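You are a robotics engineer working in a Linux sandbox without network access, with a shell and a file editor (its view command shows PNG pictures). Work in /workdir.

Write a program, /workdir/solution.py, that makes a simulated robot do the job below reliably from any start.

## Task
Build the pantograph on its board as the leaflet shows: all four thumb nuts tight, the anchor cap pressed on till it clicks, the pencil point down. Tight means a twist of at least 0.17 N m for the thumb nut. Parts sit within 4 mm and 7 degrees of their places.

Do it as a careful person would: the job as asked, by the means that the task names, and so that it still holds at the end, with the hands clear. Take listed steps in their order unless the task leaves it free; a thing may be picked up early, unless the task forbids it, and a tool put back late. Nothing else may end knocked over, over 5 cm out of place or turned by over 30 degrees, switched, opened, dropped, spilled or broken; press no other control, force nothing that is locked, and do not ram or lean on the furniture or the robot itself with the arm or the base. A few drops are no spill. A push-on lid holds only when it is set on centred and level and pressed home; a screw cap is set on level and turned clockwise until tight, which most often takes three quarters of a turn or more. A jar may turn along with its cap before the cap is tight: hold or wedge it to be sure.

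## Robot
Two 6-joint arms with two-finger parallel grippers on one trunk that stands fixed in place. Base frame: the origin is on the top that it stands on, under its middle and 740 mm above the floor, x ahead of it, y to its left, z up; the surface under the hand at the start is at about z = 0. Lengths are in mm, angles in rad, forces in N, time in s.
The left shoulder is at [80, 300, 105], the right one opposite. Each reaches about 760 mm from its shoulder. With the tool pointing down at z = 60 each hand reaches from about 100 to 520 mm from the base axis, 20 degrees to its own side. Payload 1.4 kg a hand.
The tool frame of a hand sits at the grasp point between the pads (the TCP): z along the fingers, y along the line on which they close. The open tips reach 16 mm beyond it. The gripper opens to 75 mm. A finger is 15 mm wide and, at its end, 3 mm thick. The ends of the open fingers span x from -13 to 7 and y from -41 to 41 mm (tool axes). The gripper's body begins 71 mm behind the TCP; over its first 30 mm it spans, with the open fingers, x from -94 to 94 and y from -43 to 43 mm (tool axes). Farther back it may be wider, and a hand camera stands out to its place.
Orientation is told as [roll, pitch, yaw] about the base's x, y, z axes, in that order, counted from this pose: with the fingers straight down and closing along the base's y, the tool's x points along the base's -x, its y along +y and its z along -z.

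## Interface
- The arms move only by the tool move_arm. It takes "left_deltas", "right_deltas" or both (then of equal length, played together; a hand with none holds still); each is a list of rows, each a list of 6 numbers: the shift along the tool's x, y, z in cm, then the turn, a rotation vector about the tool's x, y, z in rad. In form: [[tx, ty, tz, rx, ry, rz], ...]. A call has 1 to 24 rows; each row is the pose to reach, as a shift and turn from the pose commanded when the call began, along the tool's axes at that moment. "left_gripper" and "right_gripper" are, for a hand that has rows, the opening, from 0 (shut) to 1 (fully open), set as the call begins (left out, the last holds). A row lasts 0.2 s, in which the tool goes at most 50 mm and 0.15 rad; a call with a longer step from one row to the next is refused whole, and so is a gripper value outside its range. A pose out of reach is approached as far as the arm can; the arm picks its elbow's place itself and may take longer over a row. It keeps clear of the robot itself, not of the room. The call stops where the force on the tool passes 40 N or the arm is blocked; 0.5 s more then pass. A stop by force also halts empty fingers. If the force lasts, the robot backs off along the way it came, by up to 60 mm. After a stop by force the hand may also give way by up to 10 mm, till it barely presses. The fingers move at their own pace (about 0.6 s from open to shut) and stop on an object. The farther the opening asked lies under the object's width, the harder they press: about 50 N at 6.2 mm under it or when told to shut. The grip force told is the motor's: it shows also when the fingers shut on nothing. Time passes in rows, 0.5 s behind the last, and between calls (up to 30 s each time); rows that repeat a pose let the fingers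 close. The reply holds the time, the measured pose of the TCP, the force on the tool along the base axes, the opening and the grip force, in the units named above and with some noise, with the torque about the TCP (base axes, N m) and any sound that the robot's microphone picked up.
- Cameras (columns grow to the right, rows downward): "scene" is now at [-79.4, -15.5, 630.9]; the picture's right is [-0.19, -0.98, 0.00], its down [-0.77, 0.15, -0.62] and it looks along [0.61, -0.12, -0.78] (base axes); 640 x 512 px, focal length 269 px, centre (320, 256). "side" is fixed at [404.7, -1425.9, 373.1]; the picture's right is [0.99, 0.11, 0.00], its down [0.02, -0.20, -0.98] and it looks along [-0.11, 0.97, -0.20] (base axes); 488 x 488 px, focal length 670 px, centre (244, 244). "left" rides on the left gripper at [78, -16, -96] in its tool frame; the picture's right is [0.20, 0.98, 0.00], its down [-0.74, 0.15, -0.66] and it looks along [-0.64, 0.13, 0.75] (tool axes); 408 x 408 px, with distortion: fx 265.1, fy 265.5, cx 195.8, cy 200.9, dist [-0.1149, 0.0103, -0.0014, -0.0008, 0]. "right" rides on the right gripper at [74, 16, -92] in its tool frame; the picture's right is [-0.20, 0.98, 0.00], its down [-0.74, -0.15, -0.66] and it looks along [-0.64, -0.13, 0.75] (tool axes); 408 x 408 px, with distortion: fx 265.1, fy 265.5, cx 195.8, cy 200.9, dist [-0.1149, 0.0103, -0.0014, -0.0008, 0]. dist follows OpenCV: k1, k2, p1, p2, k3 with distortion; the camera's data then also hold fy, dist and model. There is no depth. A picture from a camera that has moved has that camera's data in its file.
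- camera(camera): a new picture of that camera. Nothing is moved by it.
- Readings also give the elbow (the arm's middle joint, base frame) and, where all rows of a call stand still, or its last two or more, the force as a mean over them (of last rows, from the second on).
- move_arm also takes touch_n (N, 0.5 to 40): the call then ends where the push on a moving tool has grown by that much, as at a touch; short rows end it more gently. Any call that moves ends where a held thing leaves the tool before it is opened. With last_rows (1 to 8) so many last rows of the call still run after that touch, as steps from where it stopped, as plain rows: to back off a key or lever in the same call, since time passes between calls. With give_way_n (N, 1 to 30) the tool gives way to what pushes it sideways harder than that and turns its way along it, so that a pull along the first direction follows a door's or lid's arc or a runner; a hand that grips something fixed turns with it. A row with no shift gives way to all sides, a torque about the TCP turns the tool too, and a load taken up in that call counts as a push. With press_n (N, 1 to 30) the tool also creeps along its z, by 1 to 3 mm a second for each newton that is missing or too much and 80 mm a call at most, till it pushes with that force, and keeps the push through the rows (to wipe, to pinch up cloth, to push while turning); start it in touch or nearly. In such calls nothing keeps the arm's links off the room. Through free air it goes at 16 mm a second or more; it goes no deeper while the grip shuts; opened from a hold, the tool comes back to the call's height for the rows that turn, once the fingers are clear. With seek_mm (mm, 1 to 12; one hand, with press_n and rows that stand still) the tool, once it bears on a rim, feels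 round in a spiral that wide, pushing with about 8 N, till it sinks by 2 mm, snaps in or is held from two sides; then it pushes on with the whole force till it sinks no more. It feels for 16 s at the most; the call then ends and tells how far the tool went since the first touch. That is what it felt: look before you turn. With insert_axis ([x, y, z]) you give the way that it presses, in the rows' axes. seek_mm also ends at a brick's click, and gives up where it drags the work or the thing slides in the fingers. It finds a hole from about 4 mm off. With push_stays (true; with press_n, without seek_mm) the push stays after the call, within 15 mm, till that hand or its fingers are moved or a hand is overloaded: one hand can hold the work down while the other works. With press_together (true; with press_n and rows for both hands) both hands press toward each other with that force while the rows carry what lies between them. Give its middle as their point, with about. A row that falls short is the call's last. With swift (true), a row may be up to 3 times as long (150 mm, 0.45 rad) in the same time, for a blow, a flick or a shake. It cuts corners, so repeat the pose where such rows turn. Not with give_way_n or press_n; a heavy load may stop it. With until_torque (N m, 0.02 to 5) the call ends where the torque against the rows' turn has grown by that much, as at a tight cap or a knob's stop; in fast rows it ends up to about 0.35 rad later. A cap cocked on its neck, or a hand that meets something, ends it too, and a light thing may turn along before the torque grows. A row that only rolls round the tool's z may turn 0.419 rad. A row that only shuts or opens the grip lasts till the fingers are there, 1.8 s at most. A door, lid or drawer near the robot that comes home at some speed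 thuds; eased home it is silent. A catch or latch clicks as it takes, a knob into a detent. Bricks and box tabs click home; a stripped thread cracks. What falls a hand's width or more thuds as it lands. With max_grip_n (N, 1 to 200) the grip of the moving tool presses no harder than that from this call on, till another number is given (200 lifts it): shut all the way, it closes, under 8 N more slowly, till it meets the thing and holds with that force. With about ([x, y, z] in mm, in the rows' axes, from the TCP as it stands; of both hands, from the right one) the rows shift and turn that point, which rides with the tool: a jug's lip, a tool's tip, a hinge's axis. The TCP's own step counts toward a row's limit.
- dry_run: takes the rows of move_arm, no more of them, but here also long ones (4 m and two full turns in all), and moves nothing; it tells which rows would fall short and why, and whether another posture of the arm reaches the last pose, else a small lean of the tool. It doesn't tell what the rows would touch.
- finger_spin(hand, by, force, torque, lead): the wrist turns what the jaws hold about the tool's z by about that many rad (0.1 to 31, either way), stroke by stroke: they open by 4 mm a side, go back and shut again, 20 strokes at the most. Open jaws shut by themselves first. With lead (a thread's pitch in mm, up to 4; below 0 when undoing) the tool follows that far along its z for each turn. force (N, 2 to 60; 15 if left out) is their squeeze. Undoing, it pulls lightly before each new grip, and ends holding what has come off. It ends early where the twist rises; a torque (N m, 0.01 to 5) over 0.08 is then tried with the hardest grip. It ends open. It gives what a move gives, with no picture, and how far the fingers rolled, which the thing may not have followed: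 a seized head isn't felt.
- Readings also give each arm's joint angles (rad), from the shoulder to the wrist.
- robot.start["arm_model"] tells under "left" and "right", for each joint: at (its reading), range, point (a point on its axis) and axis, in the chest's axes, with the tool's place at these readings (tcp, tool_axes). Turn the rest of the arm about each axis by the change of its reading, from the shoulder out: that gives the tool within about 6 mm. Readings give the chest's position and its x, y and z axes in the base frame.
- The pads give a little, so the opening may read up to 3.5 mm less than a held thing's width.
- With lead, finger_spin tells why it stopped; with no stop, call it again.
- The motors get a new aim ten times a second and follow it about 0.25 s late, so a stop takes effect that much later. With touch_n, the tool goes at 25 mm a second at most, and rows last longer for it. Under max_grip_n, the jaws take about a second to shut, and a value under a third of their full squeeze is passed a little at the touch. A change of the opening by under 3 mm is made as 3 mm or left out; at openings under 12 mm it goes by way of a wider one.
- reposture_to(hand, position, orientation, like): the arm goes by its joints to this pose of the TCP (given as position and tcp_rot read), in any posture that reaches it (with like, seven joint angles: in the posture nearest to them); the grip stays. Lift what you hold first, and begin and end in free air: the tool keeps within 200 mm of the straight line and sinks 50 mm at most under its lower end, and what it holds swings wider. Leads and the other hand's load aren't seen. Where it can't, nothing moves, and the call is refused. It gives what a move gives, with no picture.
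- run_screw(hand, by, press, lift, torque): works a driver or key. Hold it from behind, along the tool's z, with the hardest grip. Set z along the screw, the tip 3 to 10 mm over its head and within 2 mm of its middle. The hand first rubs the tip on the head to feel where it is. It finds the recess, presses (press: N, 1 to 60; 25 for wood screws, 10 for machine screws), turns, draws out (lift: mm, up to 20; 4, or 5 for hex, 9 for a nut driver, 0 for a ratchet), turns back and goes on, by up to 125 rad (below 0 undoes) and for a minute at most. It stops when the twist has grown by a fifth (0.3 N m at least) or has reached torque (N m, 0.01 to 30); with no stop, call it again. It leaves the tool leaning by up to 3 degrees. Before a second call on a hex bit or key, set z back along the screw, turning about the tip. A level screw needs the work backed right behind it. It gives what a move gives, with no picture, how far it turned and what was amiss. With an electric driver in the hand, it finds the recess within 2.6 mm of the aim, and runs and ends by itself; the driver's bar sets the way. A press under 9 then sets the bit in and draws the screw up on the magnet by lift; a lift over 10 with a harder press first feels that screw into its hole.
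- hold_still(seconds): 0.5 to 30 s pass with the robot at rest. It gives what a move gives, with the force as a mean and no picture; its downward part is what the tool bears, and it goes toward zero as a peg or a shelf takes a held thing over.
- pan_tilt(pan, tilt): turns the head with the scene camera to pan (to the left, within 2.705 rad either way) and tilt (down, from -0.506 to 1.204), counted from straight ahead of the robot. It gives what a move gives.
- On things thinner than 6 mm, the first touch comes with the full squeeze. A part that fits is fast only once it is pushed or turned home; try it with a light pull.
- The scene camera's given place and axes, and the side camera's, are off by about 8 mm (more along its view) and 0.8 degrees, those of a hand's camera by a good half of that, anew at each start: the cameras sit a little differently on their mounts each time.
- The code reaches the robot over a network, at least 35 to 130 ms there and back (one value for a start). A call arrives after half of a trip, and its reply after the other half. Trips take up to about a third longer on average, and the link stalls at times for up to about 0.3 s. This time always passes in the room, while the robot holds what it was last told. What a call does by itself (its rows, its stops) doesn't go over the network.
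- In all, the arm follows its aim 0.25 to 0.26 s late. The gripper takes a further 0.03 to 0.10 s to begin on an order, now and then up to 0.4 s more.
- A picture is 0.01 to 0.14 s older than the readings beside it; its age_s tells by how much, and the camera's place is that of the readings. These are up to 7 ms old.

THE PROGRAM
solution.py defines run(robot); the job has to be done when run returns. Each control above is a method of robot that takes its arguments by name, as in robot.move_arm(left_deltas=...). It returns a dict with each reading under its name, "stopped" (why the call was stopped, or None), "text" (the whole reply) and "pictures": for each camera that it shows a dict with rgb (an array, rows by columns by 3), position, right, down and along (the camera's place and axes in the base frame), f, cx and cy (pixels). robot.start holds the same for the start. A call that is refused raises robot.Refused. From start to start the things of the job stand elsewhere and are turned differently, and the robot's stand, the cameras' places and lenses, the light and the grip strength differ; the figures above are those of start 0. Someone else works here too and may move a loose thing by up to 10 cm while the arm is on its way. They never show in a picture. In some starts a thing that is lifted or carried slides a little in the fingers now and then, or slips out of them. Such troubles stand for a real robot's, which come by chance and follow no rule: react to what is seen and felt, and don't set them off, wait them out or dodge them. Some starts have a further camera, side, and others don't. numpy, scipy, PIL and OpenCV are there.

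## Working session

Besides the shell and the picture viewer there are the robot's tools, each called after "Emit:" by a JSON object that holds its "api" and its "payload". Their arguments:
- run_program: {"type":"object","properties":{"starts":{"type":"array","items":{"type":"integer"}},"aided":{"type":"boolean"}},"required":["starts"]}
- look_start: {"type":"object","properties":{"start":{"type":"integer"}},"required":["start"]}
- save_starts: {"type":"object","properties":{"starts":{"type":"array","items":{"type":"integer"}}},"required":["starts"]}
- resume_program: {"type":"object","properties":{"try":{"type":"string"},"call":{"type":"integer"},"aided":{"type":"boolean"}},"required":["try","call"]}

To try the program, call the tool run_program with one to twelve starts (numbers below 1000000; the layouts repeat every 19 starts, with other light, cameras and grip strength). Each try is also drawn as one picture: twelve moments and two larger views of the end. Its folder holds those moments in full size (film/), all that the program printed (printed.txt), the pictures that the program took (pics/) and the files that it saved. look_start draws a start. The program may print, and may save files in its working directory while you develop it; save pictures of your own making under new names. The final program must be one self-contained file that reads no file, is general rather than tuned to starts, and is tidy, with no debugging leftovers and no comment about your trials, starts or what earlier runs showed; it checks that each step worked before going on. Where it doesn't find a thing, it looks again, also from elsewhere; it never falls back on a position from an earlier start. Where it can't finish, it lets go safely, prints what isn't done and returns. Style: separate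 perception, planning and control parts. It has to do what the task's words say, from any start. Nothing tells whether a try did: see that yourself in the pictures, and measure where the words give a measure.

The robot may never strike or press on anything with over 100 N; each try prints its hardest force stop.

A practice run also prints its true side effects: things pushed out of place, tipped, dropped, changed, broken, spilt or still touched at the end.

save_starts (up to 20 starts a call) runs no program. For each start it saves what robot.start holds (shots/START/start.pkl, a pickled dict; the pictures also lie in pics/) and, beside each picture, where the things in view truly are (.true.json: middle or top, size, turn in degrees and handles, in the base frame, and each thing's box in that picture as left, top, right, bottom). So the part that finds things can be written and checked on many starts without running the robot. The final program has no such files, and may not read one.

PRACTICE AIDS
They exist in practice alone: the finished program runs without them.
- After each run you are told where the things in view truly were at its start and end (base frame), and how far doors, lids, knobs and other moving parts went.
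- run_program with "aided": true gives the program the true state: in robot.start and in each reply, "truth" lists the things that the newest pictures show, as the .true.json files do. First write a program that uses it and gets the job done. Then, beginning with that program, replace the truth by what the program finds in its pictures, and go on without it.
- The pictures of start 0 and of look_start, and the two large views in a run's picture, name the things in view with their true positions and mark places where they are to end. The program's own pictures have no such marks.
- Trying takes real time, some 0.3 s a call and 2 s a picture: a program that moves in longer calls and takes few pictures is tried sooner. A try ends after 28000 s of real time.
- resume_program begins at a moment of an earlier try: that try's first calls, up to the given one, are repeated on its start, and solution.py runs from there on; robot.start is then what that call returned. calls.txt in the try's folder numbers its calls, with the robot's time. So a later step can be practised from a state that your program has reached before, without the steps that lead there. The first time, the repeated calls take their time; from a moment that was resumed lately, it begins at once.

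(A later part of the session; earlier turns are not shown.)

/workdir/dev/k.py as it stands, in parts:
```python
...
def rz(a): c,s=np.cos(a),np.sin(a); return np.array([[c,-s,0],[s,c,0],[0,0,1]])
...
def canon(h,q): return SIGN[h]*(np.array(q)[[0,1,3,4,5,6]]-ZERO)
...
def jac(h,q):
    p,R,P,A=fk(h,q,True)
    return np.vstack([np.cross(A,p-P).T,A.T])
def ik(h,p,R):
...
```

View /workdir/tmp/s.png

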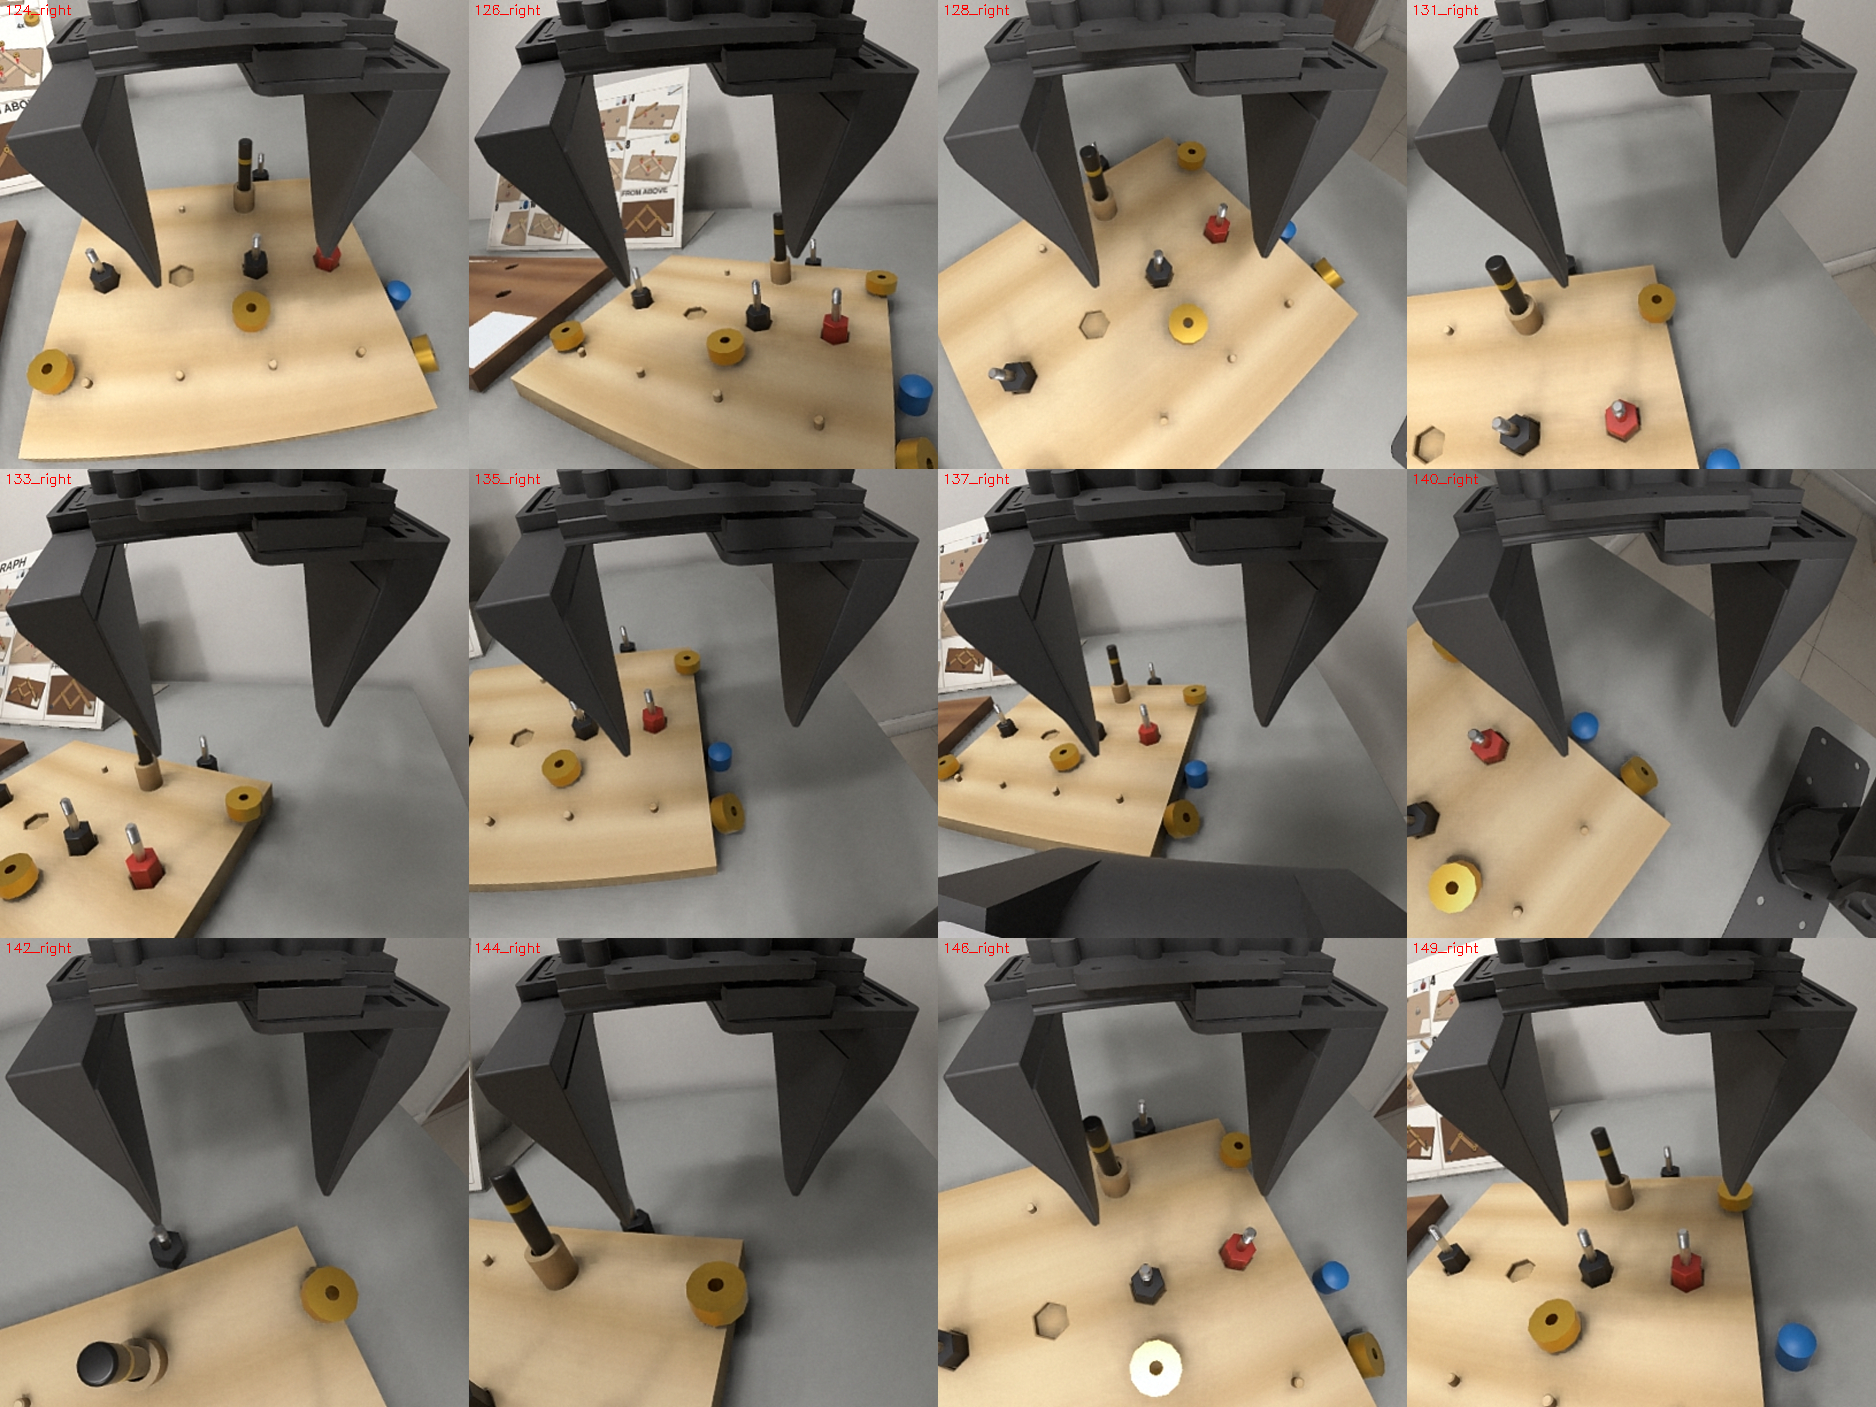

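View /workdir/tmp/s2.png

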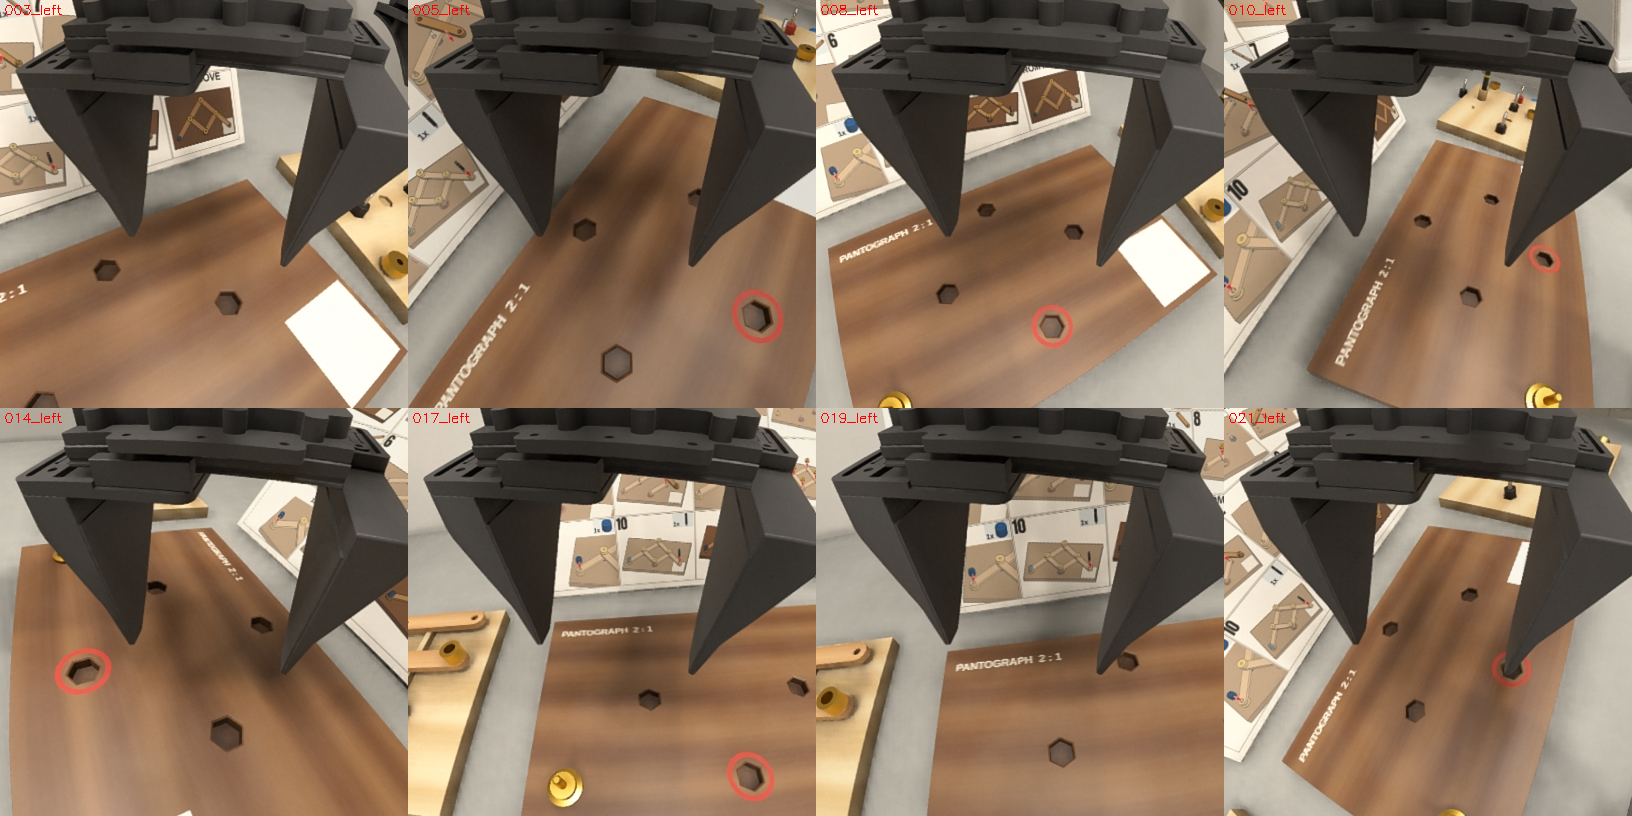

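```bash
cd /workdir && cat > dev/t2.py <<'E'
import sys; sys.path.insert(0,'dev')
from k import *
np.set_printoptions(precision=3,suppress=True,linewidth=200)
st,L=pickle.load(open('runs/004_start3/log.pkl','rb'))
prev=None;E=[];T=[];D=[]
for e in L:
    if e[0]!='move' or e[1]!='left': continue
    _,h,p,R,o=e
    qc=ik(h,p,R);q=canon(h,o[h+'_joint angles'])
    w=np.r_[np.array(o[h+'_contact_force'])/1000,o[h+'_torque']]
    tau=jac(h,q).T@w
    if prev is not None:
        E.append(qc-q);T.append(tau);D.append(qc-prev)
        if len(E)<22: print((qc-q)*1000,tau,np.sign(qc-prev))
    prev=qc
E,T,D=map(np.array,(E,T,D))
for j in range(6):
    A=np.c_[E[:,j],np.ones(len(E))];c=np.linalg.lstsq(A,T[:,j],rcond=None)[0]
    m=np.abs(D[:,j])>.1
    print(j,c,np.std(A@c-T[:,j]),'pos',E[m&(D[:,j]>0),j].mean(),E[m&(D[:,j]>0),j].std(),'neg',E[m&(D[:,j]<0),j].mean(),E[m&(D[:,j]<0),j].std())
E
python3 dev/t2.py
```

```text
[ -8.779  16.698 -10.333  -7.648 -18.013 -32.306] [0.236 0.395 1.461 1.086 0.207 0.063] [-1.  1. -1.  1. -1. -1.]
[ -4.001 -21.167  15.825  15.368  21.167 -28.778] [-0.028 -0.155 -1.049 -0.805 -0.008 -0.075] [-1. -1.  1.  1.  1. -1.]
[  6.738 -19.166  -2.317  10.464 -17.033  37.04 ] [-0.228  0.229 -0.022 -0.363 -0.1   -0.022] [ 1. -1. -1.  1. -1.  1.]
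[  3.172  15.411 -20.403  13.176 -12.514 -38.896] [-0.23   0.72   1.996  1.083 -0.279  0.239] [ 1.  1. -1.  1. -1. -1.]
[ -6.517 -18.144  13.031 -16.016  12.419  39.148] [ 0.26  -0.274 -1.405 -0.948  0.173 -0.135] [-1. -1.  1. -1.  1.  1.]
[-10.206 -15.699  17.465 -23.209  17.351  42.191] [ 0.379 -0.36  -1.208 -0.712  0.127  0.089] [-1. -1.  1. -1.  1.  1.]
[  3.09  -10.179 -27.608  23.496 -11.201 -39.381] [-0.207  0.566  0.742 -0.137 -0.209  0.129] [ 1. -1. -1.  1. -1. -1.]
[ -0.253  13.694 -25.318   2.555  18.133 -10.97 ] [ 0.01   0.385  1.388  0.858 -0.15   0.086] [-1.  1. -1. -1.  1.  1.]
[ -9.316  -9.254  13.922  13.86   21.094 -27.074] [-0.055 -0.065 -0.9   -0.759  0.095 -0.05 ] [-1. -1.  1.  1.  1. -1.]
[  3.4    21.263 -25.678 -11.193 -24.439  31.425] [-0.357  0.615  1.918  1.17   0.272 -0.188] [ 1.  1. -1. -1. -1.  1.]
[ -9.573  -2.177  19.864 -22.431  24.535  25.508] [-0.056 -0.411 -1.191 -0.481 -0.142  0.033] [-1. -1.  1. -1.  1.  1.]
[  3.495  20.858 -34.089  27.207  12.705 -17.938] [-0.177  0.788  1.687  1.001 -0.095 -0.028] [ 1.  1. -1.  1.  1. -1.]
[-13.572  -6.092   5.235 -12.026  15.679 -11.46 ] [ 0.227 -0.112 -0.986 -0.64   0.193  0.017] [-1. -1.  1. -1.  1. -1.]
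[  3.847  -4.203 -22.461 -15.712 -10.819 -20.356] [-0.312  0.46   0.843  0.305 -0.343  0.169] [ 1.  1. -1. -1. -1. -1.]
[ -6.834 -11.204 -19.41   18.294 -11.339 -30.185] [ 0.126  0.269  0.507 -0.038  0.022  0.043] [-1. -1. -1.  1. -1. -1.]
[  1.853   1.819  16.315 -31.861   6.652  27.564] [ 0.122 -0.316 -0.605 -0.031  0.241 -0.105] [-1.  1.  1. -1.  1.  1.]
[  8.011   9.386 -14.693  14.083  -0.514  30.42 ] [-0.105  0.36   1.408  0.752  0.044 -0.162] [ 1.  1. -1.  1.  1.  1.]
[ -4.968   9.448  12.289 -27.011  31.698  37.167] [ 0.131 -0.12  -0.318 -0.097  0.087 -0.065] [-1.  1.  1. -1.  1.  1.]
[  9.994 -14.362  -1.719  16.617 -20.256 -43.185] [-0.301 -0.038 -0.852 -0.817 -0.158 -0.011] [ 1. -1. -1.  1. -1. -1.]
[  6.759   9.21   17.134 -17.616 -15.939  37.818] [-0.196 -0.332 -0.372  0.157 -0.162 -0.047] [ 1.  1.  1. -1. -1.  1.]
[ -6.724  11.191 -13.223 -17.377  14.245 -36.252] [0.419 0.42  1.508 1.024 0.104 0.142] [-1.  1. -1. -1.  1. -1.]
0 [-16.579  -0.037] 0.1800750129882944 pos 0.005171765984905207 0.0033012947992900566 neg -0.006641027229266673 0.003929238835766034
1 [16.748  0.1  ] 0.34070041390126105 pos 0.017129984739476134 0.005834148814326838 neg -0.012300285902455835 0.006291211393923691
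2 [-59.227  -0.146] 0.5228996143537336 pos 0.014899627387654551 0.003723842103602374 neg -0.024255390954660477 0.007819267327202827
3 [16.208  0.07 ] 0.6733726786320674 pos 0.021827433452528598 0.0063619882981805 neg -0.022798623484606984 0.006930482064096392
4 [ 0.343 -0.022] 0.13869891115755842 pos 0.02121577263171568 0.006160543850240543 neg -0.018177110577469933 0.003106543473759668
5 [-1.814  0.   ] 0.1004350279417476 pos 0.0332721850507994 0.0072830824616689025 neg -0.030217921386250703 0.008263047464223496
```

```bash
cd /workdir && cat > dev/v.py <<'E'
import numpy as np, cv2
from k import *
def campose(c):
    R=np.array([c['right'],c['down'],c['along']],float).T
    u,_,vt=np.linalg.svd(R)
    return np.array(c['position'],float),u@vt
def project(c,pose,X):
    t,R=pose
    Y=(X-t)@R
    z=np.maximum(Y[...,2],1e-3)
    x=Y[...,0]/z;y=Y[...,1]/z
    if 'dist' in c:
        k1,k2,p1,p2,k3=c['dist'];r2=np.minimum(x*x+y*y,4);g=1+k1*r2+k2*r2*r2
        x,y=x*g+2*p1*x*y+p2*(r2+2*x*x),y*g+p1*(r2+2*y*y)+2*p2*x*y
    return np.stack([c['f']*x+c['cx'],c.get('fy',c['f'])*y+c['cy']],-1)
def ortho(c,pose,centre,yaw,half,res,img=None):
    u=np.arange(-half[0],half[0],res);v=np.arange(-half[1],half[1],res)
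    U,V=np.meshgrid(u,-v)
    X=np.stack([U,V,0*U],-1)@rz(yaw).T+centre
    px=project(c,pose,X).astype(np.float32)
    return cv2.remap(c['rgb'] if img is None else img,px[...,0],px[...,1],cv2.INTER_LINEAR)
E
cat > dev/t3.py <<'E'
import sys; sys.path.insert(0,'dev')
from v import *
st,L=pickle.load(open('runs/004_start3/log.pkl','rb'))
P=[e for e in L if e[0]=='pic' and e[1]=='left']
print(len(P))
ims=[]
for e in P[:12]:
    im=ortho(e[2],campose(e[2]),np.array([280,183,18.]),np.radians(-87),(190,130),0.8)
    cv2.rectangle(im,(int(25/.8),int(25/.8)),(int(355/.8),int(235/.8)),(0,255,0),1)
    ims.append(im[:,:,::-1])
cv2.imwrite('tmp/s.png',np.vstack([np.hstack(ims[i:i+3]) for i in range(0,9,3)]))
E
python3 dev/t3.py
```

```text
50
```

View /workdir/tmp/s.png

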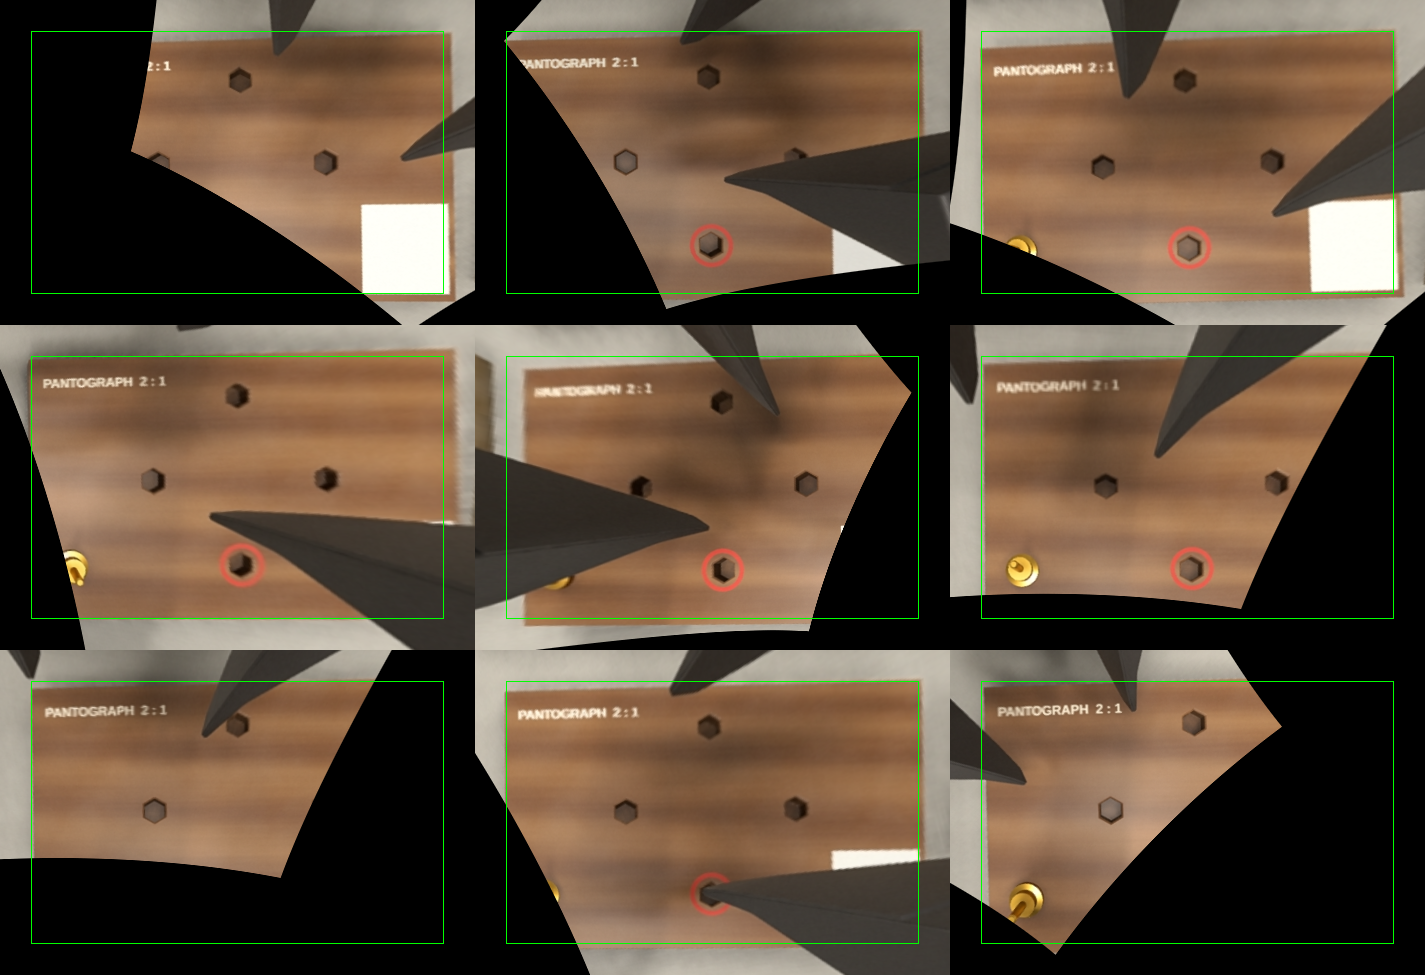

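```bash
cd /workdir && cat > tmp/crop.py <<'E'
import sys, cv2, numpy as np
# crop.py out scale  file:x:y:w:h ...   (coordinates in the 180-degree turned picture for hand cameras)
out,scale=sys.argv[1],float(sys.argv[2]);ims=[]
for a in sys.argv[3:]:
    f,x,y,w,h=a.split(':');x,y,w,h=map(int,(x,y,w,h))
    im=cv2.imread(f)
    if im.shape[0]==408: im=im[::-1,::-1]
    ims.append(cv2.resize(im[y:y+h,x:x+w],None,fx=scale,fy=scale,interpolation=cv2.INTER_NEAREST if scale>5 else cv2.INTER_CUBIC))
H=max(i.shape[0] for i in ims)
cv2.imwrite(out,np.hstack([np.pad(i,((0,H-i.shape[0]),(0,4),(0,0))) for i in ims]))
E
P=runs/004_start3/pics; python3 tmp/crop.py tmp/s.png 6 $P/017_left.png:110:340:70:68 $P/014_left.png:50:230:70:68 $P/133_right.png:95:300:60:70 $P/144_right.png:185:280:70:70
```

```text
(no output)
```

View /workdir/tmp/s.png

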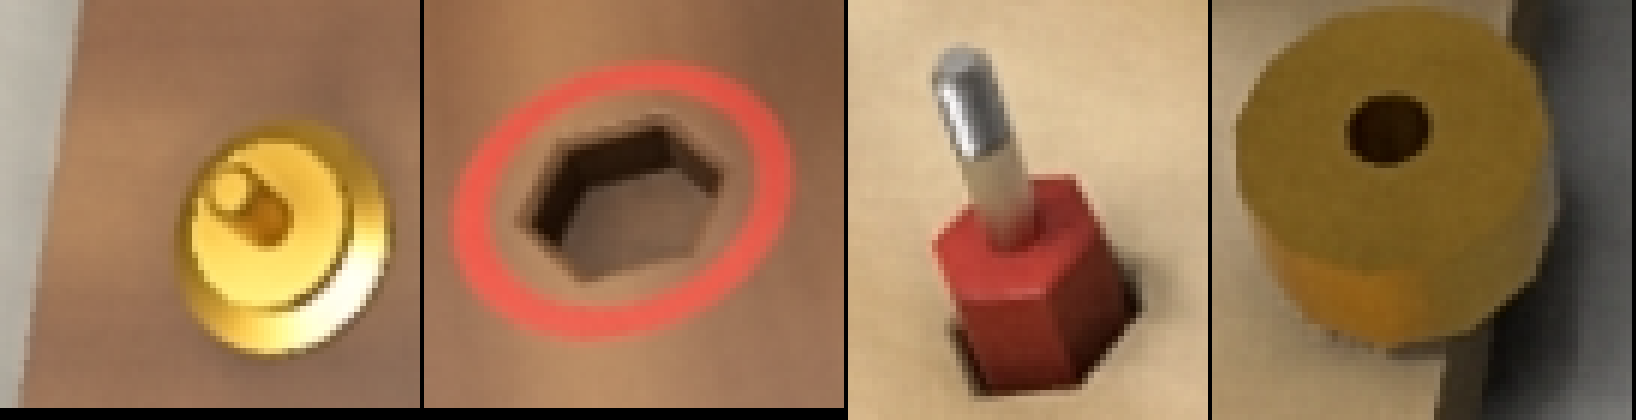

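```bash
cd /workdir && cat > dev/t4.py <<'E'
import sys; sys.path.insert(0,'dev')
from v import *
from scipy.optimize import least_squares
np.set_printoptions(precision=3,suppress=True,linewidth=200)
D=95/np.sqrt(2)
G0=np.array([-2.5,0,10.2,14,17,126,-65,35,35,18.])
def poly(V,step):
    P=[];N=[]
    for a,b in zip(V,np.roll(V,-1,0)):
        n=step if isinstance(step,int) else 1
        t=(np.arange(n)+.5)/n*.8+.1
        P.append(a+np.outer(t,b-a));d=(b-a)/np.linalg.norm(b-a);N.append(np.tile([d[1],-d[0],0],(n,1)))
    return np.vstack(P),np.vstack(N)
def model(G,cam):
    out=[]
    P,N=poly(np.array([[-165,-105,0],[165,-105,0],[165,105,0],[-165,105,0.]]),30)
    facing=((cam-P)*N).sum(1)>0; P[facing,2]=-G[9]
    out.append((P,N,0))
    a=np.radians(30+60*np.arange(6))
    for c in [(-D,0),(0,D),(D,0),(0,-D)]:
        P,N=poly(np.c_[G[2]*np.cos(a)+c[0]+G[0],G[2]*np.sin(a)+c[1]+G[1],0*a],3);out.append((P,N,1))
    a=np.arange(24)*np.pi/12;N=np.c_[np.cos(a),np.sin(a),0*a];c=np.array([G[0],G[1]-D,0])
    out.append((c+N*G[3],-N,2));out.append((c+N*G[4],N,2))
    P,N=poly(np.array([[-1,-1,0],[1,-1,0],[1,1,0],[-1,1,0.]])*[G[7],G[8],0]+[G[5],G[6],0],10);out.append((P,N,3))
    return np.vstack([o[0] for o in out]),np.vstack([o[1] for o in out]),np.concatenate([[o[2]]*len(o[0]) for o in out])
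def fingers(c,h):
    g=cv2.GaussianBlur(c['rgb'].astype(np.float32),(0,0),1)
    m=np.zeros(g.shape[:2],np.uint8)
    pl=np.array([[0,0],[408,0],[408,160],[300,262],[278,270],[283,215],[310,85],[160,85],[143,228],[128,240],[15,75]])
    if h=='right': pl=np.array([[0,0],[408,0],[395,70],[295,222],[280,228],[262,80],[105,80],[142,250],[128,254],[0,140]])
    cv2.fillPoly(m,[407-pl],1)
    return cv2.dilate(m,np.ones((13,13)))
def chans(rgb):
    f=rgb.astype(np.float32)+8;l=np.log(f)
    return [ (l[...,0]-l[...,2]), -np.log(f.sum(2)), (l[...,0]-l[...,1])*1.5, l[...,2]*.6]
def measure(c,ch,mask,pose,G,reach):
    P,N,K=model(G,pose[0]);px=project(c,pose,P);T=np.cross([0,0,1],N)
    t=project(c,pose,P+T*.1)-px;t/=np.linalg.norm(t,axis=1,keepdims=True)+1e-9;n=np.c_[t[:,1],-t[:,0]]
    n*=np.sign(((project(c,pose,P+N*.1)-px)*n).sum(1))[:,None]
    s=np.arange(-reach-1,reach+1.01,.5)
    S=(px[:,None]+s[None,:,None]*n[:,None]).astype(np.float32)
    prof=np.zeros(S.shape[:2],np.float32)
    for k in range(4):
        m=K==k
        for dt in(-1,0,1):
            Q=S[m]+(t[m]*dt)[:,None].astype(np.float32)
            prof[m]+=cv2.remap(ch[k],Q[...,0],Q[...,1],cv2.INTER_LINEAR)/3
    bad=cv2.remap(mask,S[...,0],S[...,1],cv2.INTER_NEAREST,borderValue=1).max(1)>0
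    d=prof[:,:-4]-prof[:,4:];k=np.clip(d.argmax(1),1,d.shape[1]-2);i=np.arange(len(k))
    a,b,cc=d[i,k-1],d[i,k],d[i,k+1];off=s[2:-2][k]+.25*np.clip((a-cc)/(a-2*b+cc-1e-9),-2,2)
    ok=~bad&(b>.08)&(((P-pose[0])@pose[1][:,2])>40)&(np.linalg.norm(P-pose[0],axis=1)<330)
    # pockets: only the far walls give a clean edge
    ok&=(K!=1)|(((pose[0]-P)*N).sum(1)<0.1*pose[0][2])
    return ok,px+off[:,None]*n,n
def upd(pose,x): return pose[0]+x[:3],Rot.from_rotvec(x[3:]/200).as_matrix()@pose[1]
def fit(c,h,pose,G):
    ch=chans(c['rgb']);mask=fingers(c,h);p0=pose
    for reach in(16,10,6,4,3,2):
        ok,m,n=measure(c,ch,mask,pose,G,reach);P=model(G,pose[0])[0]
        f=lambda x:np.r_[((project(c,upd(pose,x),P[ok])-m[ok])*n[ok]).sum(1),x*.02*reach/4]
        r=least_squares(f,np.zeros(6),loss='cauchy',f_scale=reach/5);pose=upd(pose,r.x)
    return pose,ok,m,n,r
def run(run,h,bc,yaw,G=G0):
    st,L=pickle.load(open(f'runs/{run}/log.pkl','rb'))
    B=rz(np.radians(yaw));out=[];prev=None
    for e in L:
        if e[1]!=h: continue
        if e[0]=='move': prev,cur=(cur if prev is not None else ik(h,e[2],e[3])),ik(h,e[2],e[3]);continue
        c=e[2];t,R=campose(c);pose=(B.T@(t-bc),B.T@R)
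        pose,ok,m,n,r=fit(c,h,pose,G)
        out.append(dict(c=c,o=e[3],pose=pose,ok=ok,m=m,n=n,J=r.jac,dq=cur-prev,qc=cur,res=np.median(np.abs(r.fun[:-6]))))
    return out
if __name__=='__main__':
    G=G0.copy()
    for it in range(2):
        V=run('004_start3','left',np.array([280,183,18.]),-88,G)
        print([(v['ok'].sum(),round(v['res'],2)) for v in V] if it else '')
        W=[v for v in V if v['res']<.45 and v['ok'].sum()>40]
        def f(x):
            r=[]
            for i,v in enumerate(W):
                P=model(x[:10],v['pose'][0])[0];ok=v['ok']
                r.append(((project(v['c'],upd(v['pose'],x[10+6*i:16+6*i]),P[ok])-v['m'][ok])*v['n'][ok]).sum(1))
            return np.concatenate(r)
        S=np.zeros((sum(v['ok'].sum() for v in W),10+6*len(W)));S[:,:10]=1;k=0
        for i,v in enumerate(W): S[k:k+v['ok'].sum(),10+6*i:16+6*i]=1;k+=v['ok'].sum()
        r=least_squares(f,np.r_[G,np.zeros(6*len(W))],loss='cauchy',f_scale=.4,jac_sparsity=S,max_nfev=25)
        G=r.x[:10];print(len(W),G,np.median(np.abs(r.fun)))
    pickle.dump((G,V),open('tmp/V3.pkl','wb'))
E
time python3 dev/t4.py 2>&1 | sed 's/np.int64//g; s/np.float64//g'
```

```text
30 [ -2.551   0.41   10.222  13.448  16.996 125.954 -65.017  34.675  34.937  18.536] 0.2317941842725167
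[((101), (0.36)), ((125), (0.17)), ((168), (0.31)), ((88), (0.33)), ((110), (0.18)), ((123), (0.2)), ((52), (0.07)), ((74), (0.31)), ((51), (0.63)), ((147), (0.28)), ((59), (0.23)), ((173), (0.57)), ((157), (0.45)), ((115), (0.3)), ((147), (0.27)), ((69), (0.12)), ((60), (0.08)), ((120), (0.3)), ((66), (0.11)), ((152), (0.47)), ((138), (0.54)), ((118), (0.38)), ((86), (0.17)), ((78), (0.19)), ((92), (0.21)), ((141), (0.26)), ((66), (0.15)), ((84), (0.18)), ((92), (0.39)), ((154), (0.35)), ((116), (0.26)), ((80), (0.48)), ((65), (0.08)), ((124), (0.41)), ((107), (0.26)), ((59), (0.1)), ((133), (0.3)), ((113), (0.36)), ((112), (0.32)), ((66), (0.25)), ((152), (0.39)), ((170), (0.21)), ((62), (0.23)), ((129), (0.63)), ((55), (0.13)), ((54), (0.09)), ((142), (0.36)), ((153), (0.76)), ((141), (0.26)), ((128), (0.26))]
43 [ -2.507   0.754  10.083  13.382  16.944 126.051 -65.159  34.367  34.769  18.845] 0.24637382764829702
real	0m34.536s
user	0m34.101s
sys	0m0.520s
```

```bash
cd /workdir && cat > dev/t5.py <<'E'
import sys; sys.path.insert(0,'dev')
from t4 import *
G,V=pickle.load(open('tmp/V3.pkl','rb'))
ims=[]
for i in [2,11,12,47,43,20]:
    v=V[i];im=cv2.resize(v['c']['rgb'][:,:,::-1],None,fx=1.5,fy=1.5,interpolation=cv2.INTER_CUBIC)
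    P=model(G,v['pose'][0])[0];px=project(v['c'],v['pose'],P)
    for p,m,n,ok in zip(px,v['m'],v['n'],v['ok']):
        if ok:
            r=(m-p)@n;a=(p+.5)*1.5-.5
            cv2.line(im,tuple(np.int32(a*16)),tuple(np.int32((a+n*r*15)*16)),(0,255,0),1,cv2.LINE_AA,4)
    ims.append(im[::-1,::-1][120:])
cv2.imwrite('tmp/s.png',np.vstack([np.hstack(ims[:3]),np.hstack(ims[3:])]))
E
python3 dev/t5.py
```

```text
(no output)
```

View /workdir/tmp/s.png

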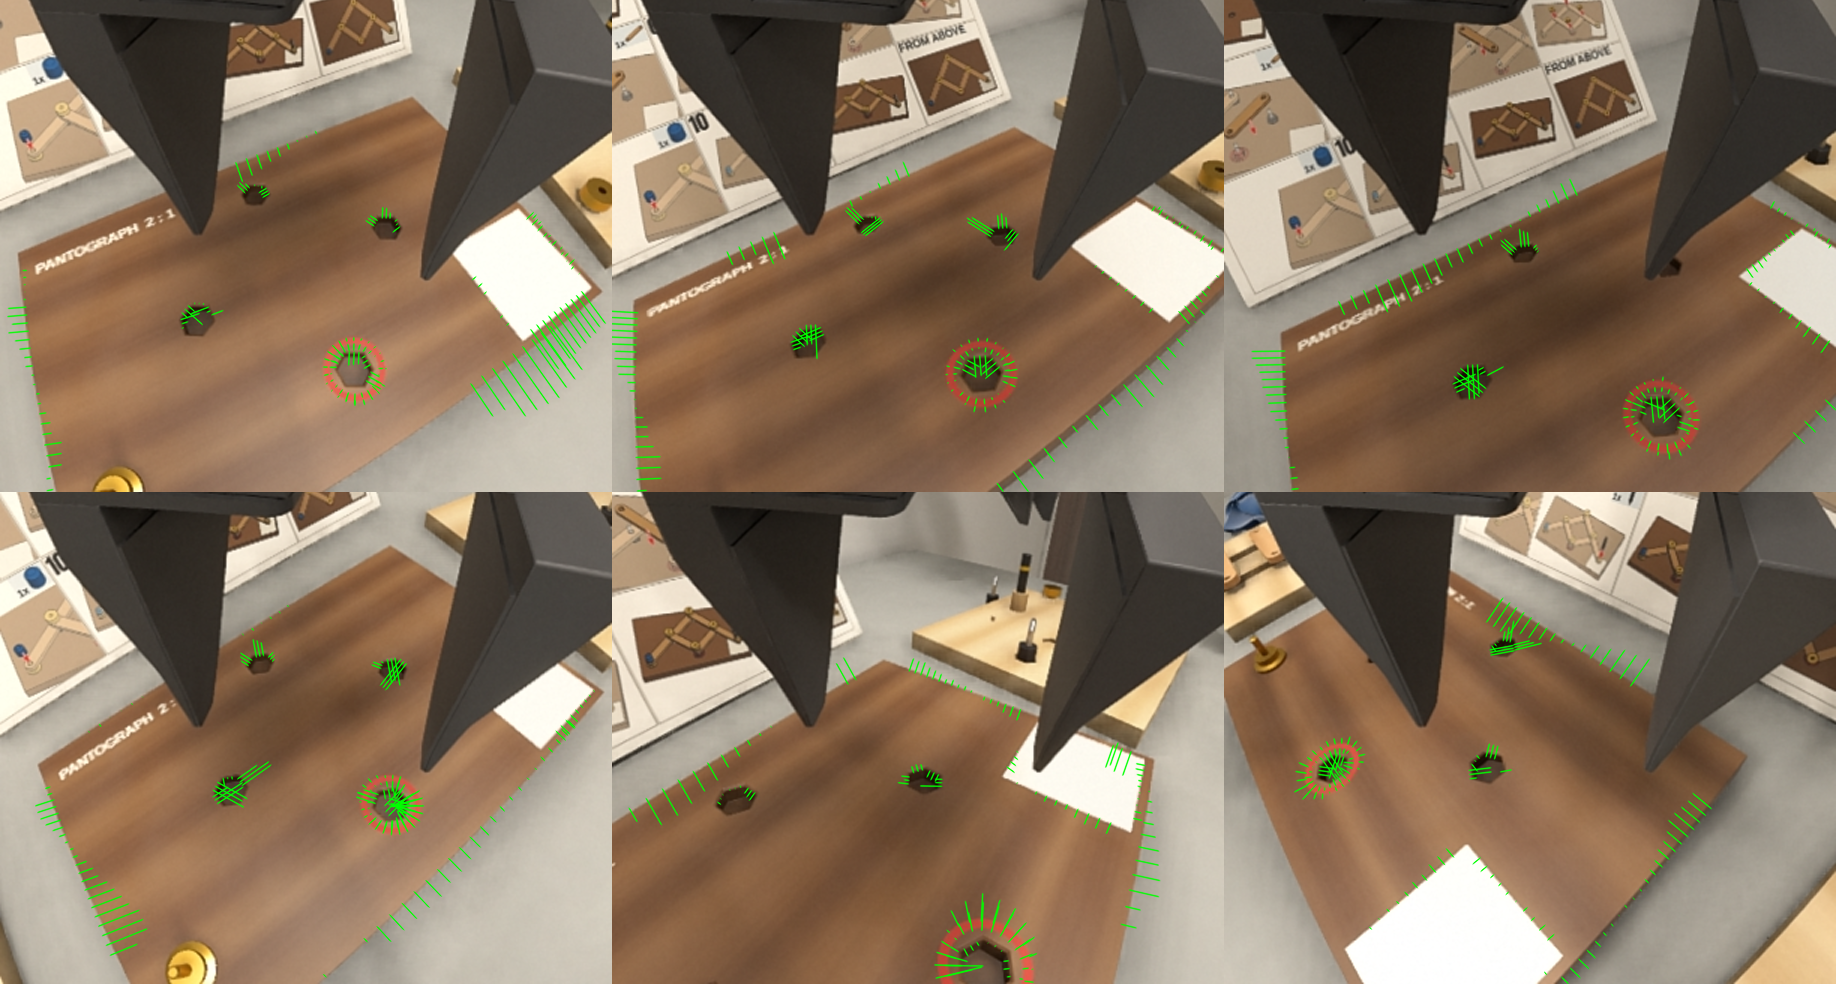

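```bash
cd /workdir && cat > dev/t6.py <<'E'
import sys; sys.path.insert(0,'dev')
from t4 import *
G,V=pickle.load(open('tmp/V3.pkl','rb'))
def cam(c,x):
    c=dict(c);c['f']+=x[0];c['fy']+=x[1];c['cx']+=x[2];c['cy']+=x[3];c['dist']=c['dist']+np.r_[x[4:8]/100,0];return c
K=model(G,np.zeros(3))[2]
wt=np.where(K==1,.3,1)
X=np.zeros(8)
for it in range(3):
    W=[v for v in V if v['ok'].sum()>75]
    n=18
    def f(x):
        r=[]
        for i,v in enumerate(W):
            P=model(x[:10],v['pose'][0])[0];ok=v['ok']
            r.append(((project(cam(v['c'],x[10:18]),upd(v['pose'],x[n+6*i:n+6+6*i]),P[ok])-v['m'][ok])*v['n'][ok]).sum(1)*wt[ok])
        return np.concatenate(r)
    x=np.r_[G,X,np.zeros(6*len(W))]
    for k in range(6):
        r=f(x);J=np.zeros((len(r),len(x)));idx=np.repeat(np.arange(len(W)),[v['ok'].sum() for v in W])
        for j in range(n): d=x.copy();d[j]+=1e-3;J[:,j]=(f(d)-r)/1e-3
        for j in range(6): d=x.copy();d[n+j::6]+=1e-3;J[np.arange(len(r)),n+j+6*idx]=(f(d)-r)/1e-3
        w=1/(1+(r/.4)**2);H=J.T@(J*w[:,None])+1e-4*np.eye(len(x))
        x-=np.linalg.solve(H,J.T@(w*r))
    G=x[:10];X=x[10:18];print(len(W),G,X,np.median(np.abs(f(x))));print((np.sqrt(np.diag(np.linalg.inv(H)))*.3)[:18])
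    for i,v in enumerate(W): v['pose']=upd(v['pose'],x[n+6*i:n+6+6*i])
    for v in V:
        c=cam(v['c'],X)
        v['pose'],v['ok'],v['m'],v['n'],r=fit(c,'left',v['pose'],G);v['J']=r.jac
pickle.dump((G,X,V),open('tmp/V3b.pkl','wb'))
E
time python3 dev/t6.py
```

```text
36 [ -0.007   4.232   9.709  13.423  17.041 127.314 -64.27   33.426  35.142   8.293] [ 1.538  3.512  0.088  0.146 -0.341  0.029  0.122 -0.01 ] 0.11932144561791912
[0.079 0.052 0.034 0.011 0.011 0.044 0.04  0.033 0.034 0.249 1.189 0.648 0.526 2.729 0.164 0.071 0.112 0.021]
37 [  0.017   5.064   9.525  13.409  17.023 127.278 -64.113  33.44   35.332   5.28 ] [ 1.377  1.785  0.344  0.396 -0.354 -0.054 -0.134  0.035] 0.10169329136914451
[0.058 0.028 0.032 0.01  0.011 0.037 0.032 0.029 0.026 0.18  1.022 0.53  0.383 2.31  0.145 0.063 0.095 0.016]
38 [ -0.032   5.085   9.521  13.412  17.028 127.259 -64.121  33.457  35.345   5.006] [ 1.656  1.249  0.388  1.729 -0.384 -0.05  -0.192  0.043] 0.0993012706526023
[0.057 0.028 0.031 0.01  0.011 0.037 0.033 0.029 0.026 0.169 0.984 0.516 0.381 2.189 0.143 0.062 0.091 0.016]
real	0m20.365s
user	0m22.403s
sys	0m0.168s
```

```bash
cd /workdir && sed -i 's/^G,V=.*/G,X,V=pickle.load(open("tmp\/V3b.pkl","rb"))\nfor v in V:\n    c=dict(v["c"]);x=X;c["f"]+=x[0];c["fy"]+=x[1];c["cx"]+=x[2];c["cy"]+=x[3];c["dist"]=c["dist"]+np.r_[x[4:8]\/100,0];v["c"]=c/' dev/t5.py && python3 dev/t5.py; P=runs/002_start3/pics;  python3 tmp/crop.py tmp/s2.png 4 $P/016_left.png:230:250:100:150 $P/021_left.png:170:300:80:80 runs/004_start3/pics/126_right.png:0:210:140:150
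```

```text
(no output)
```

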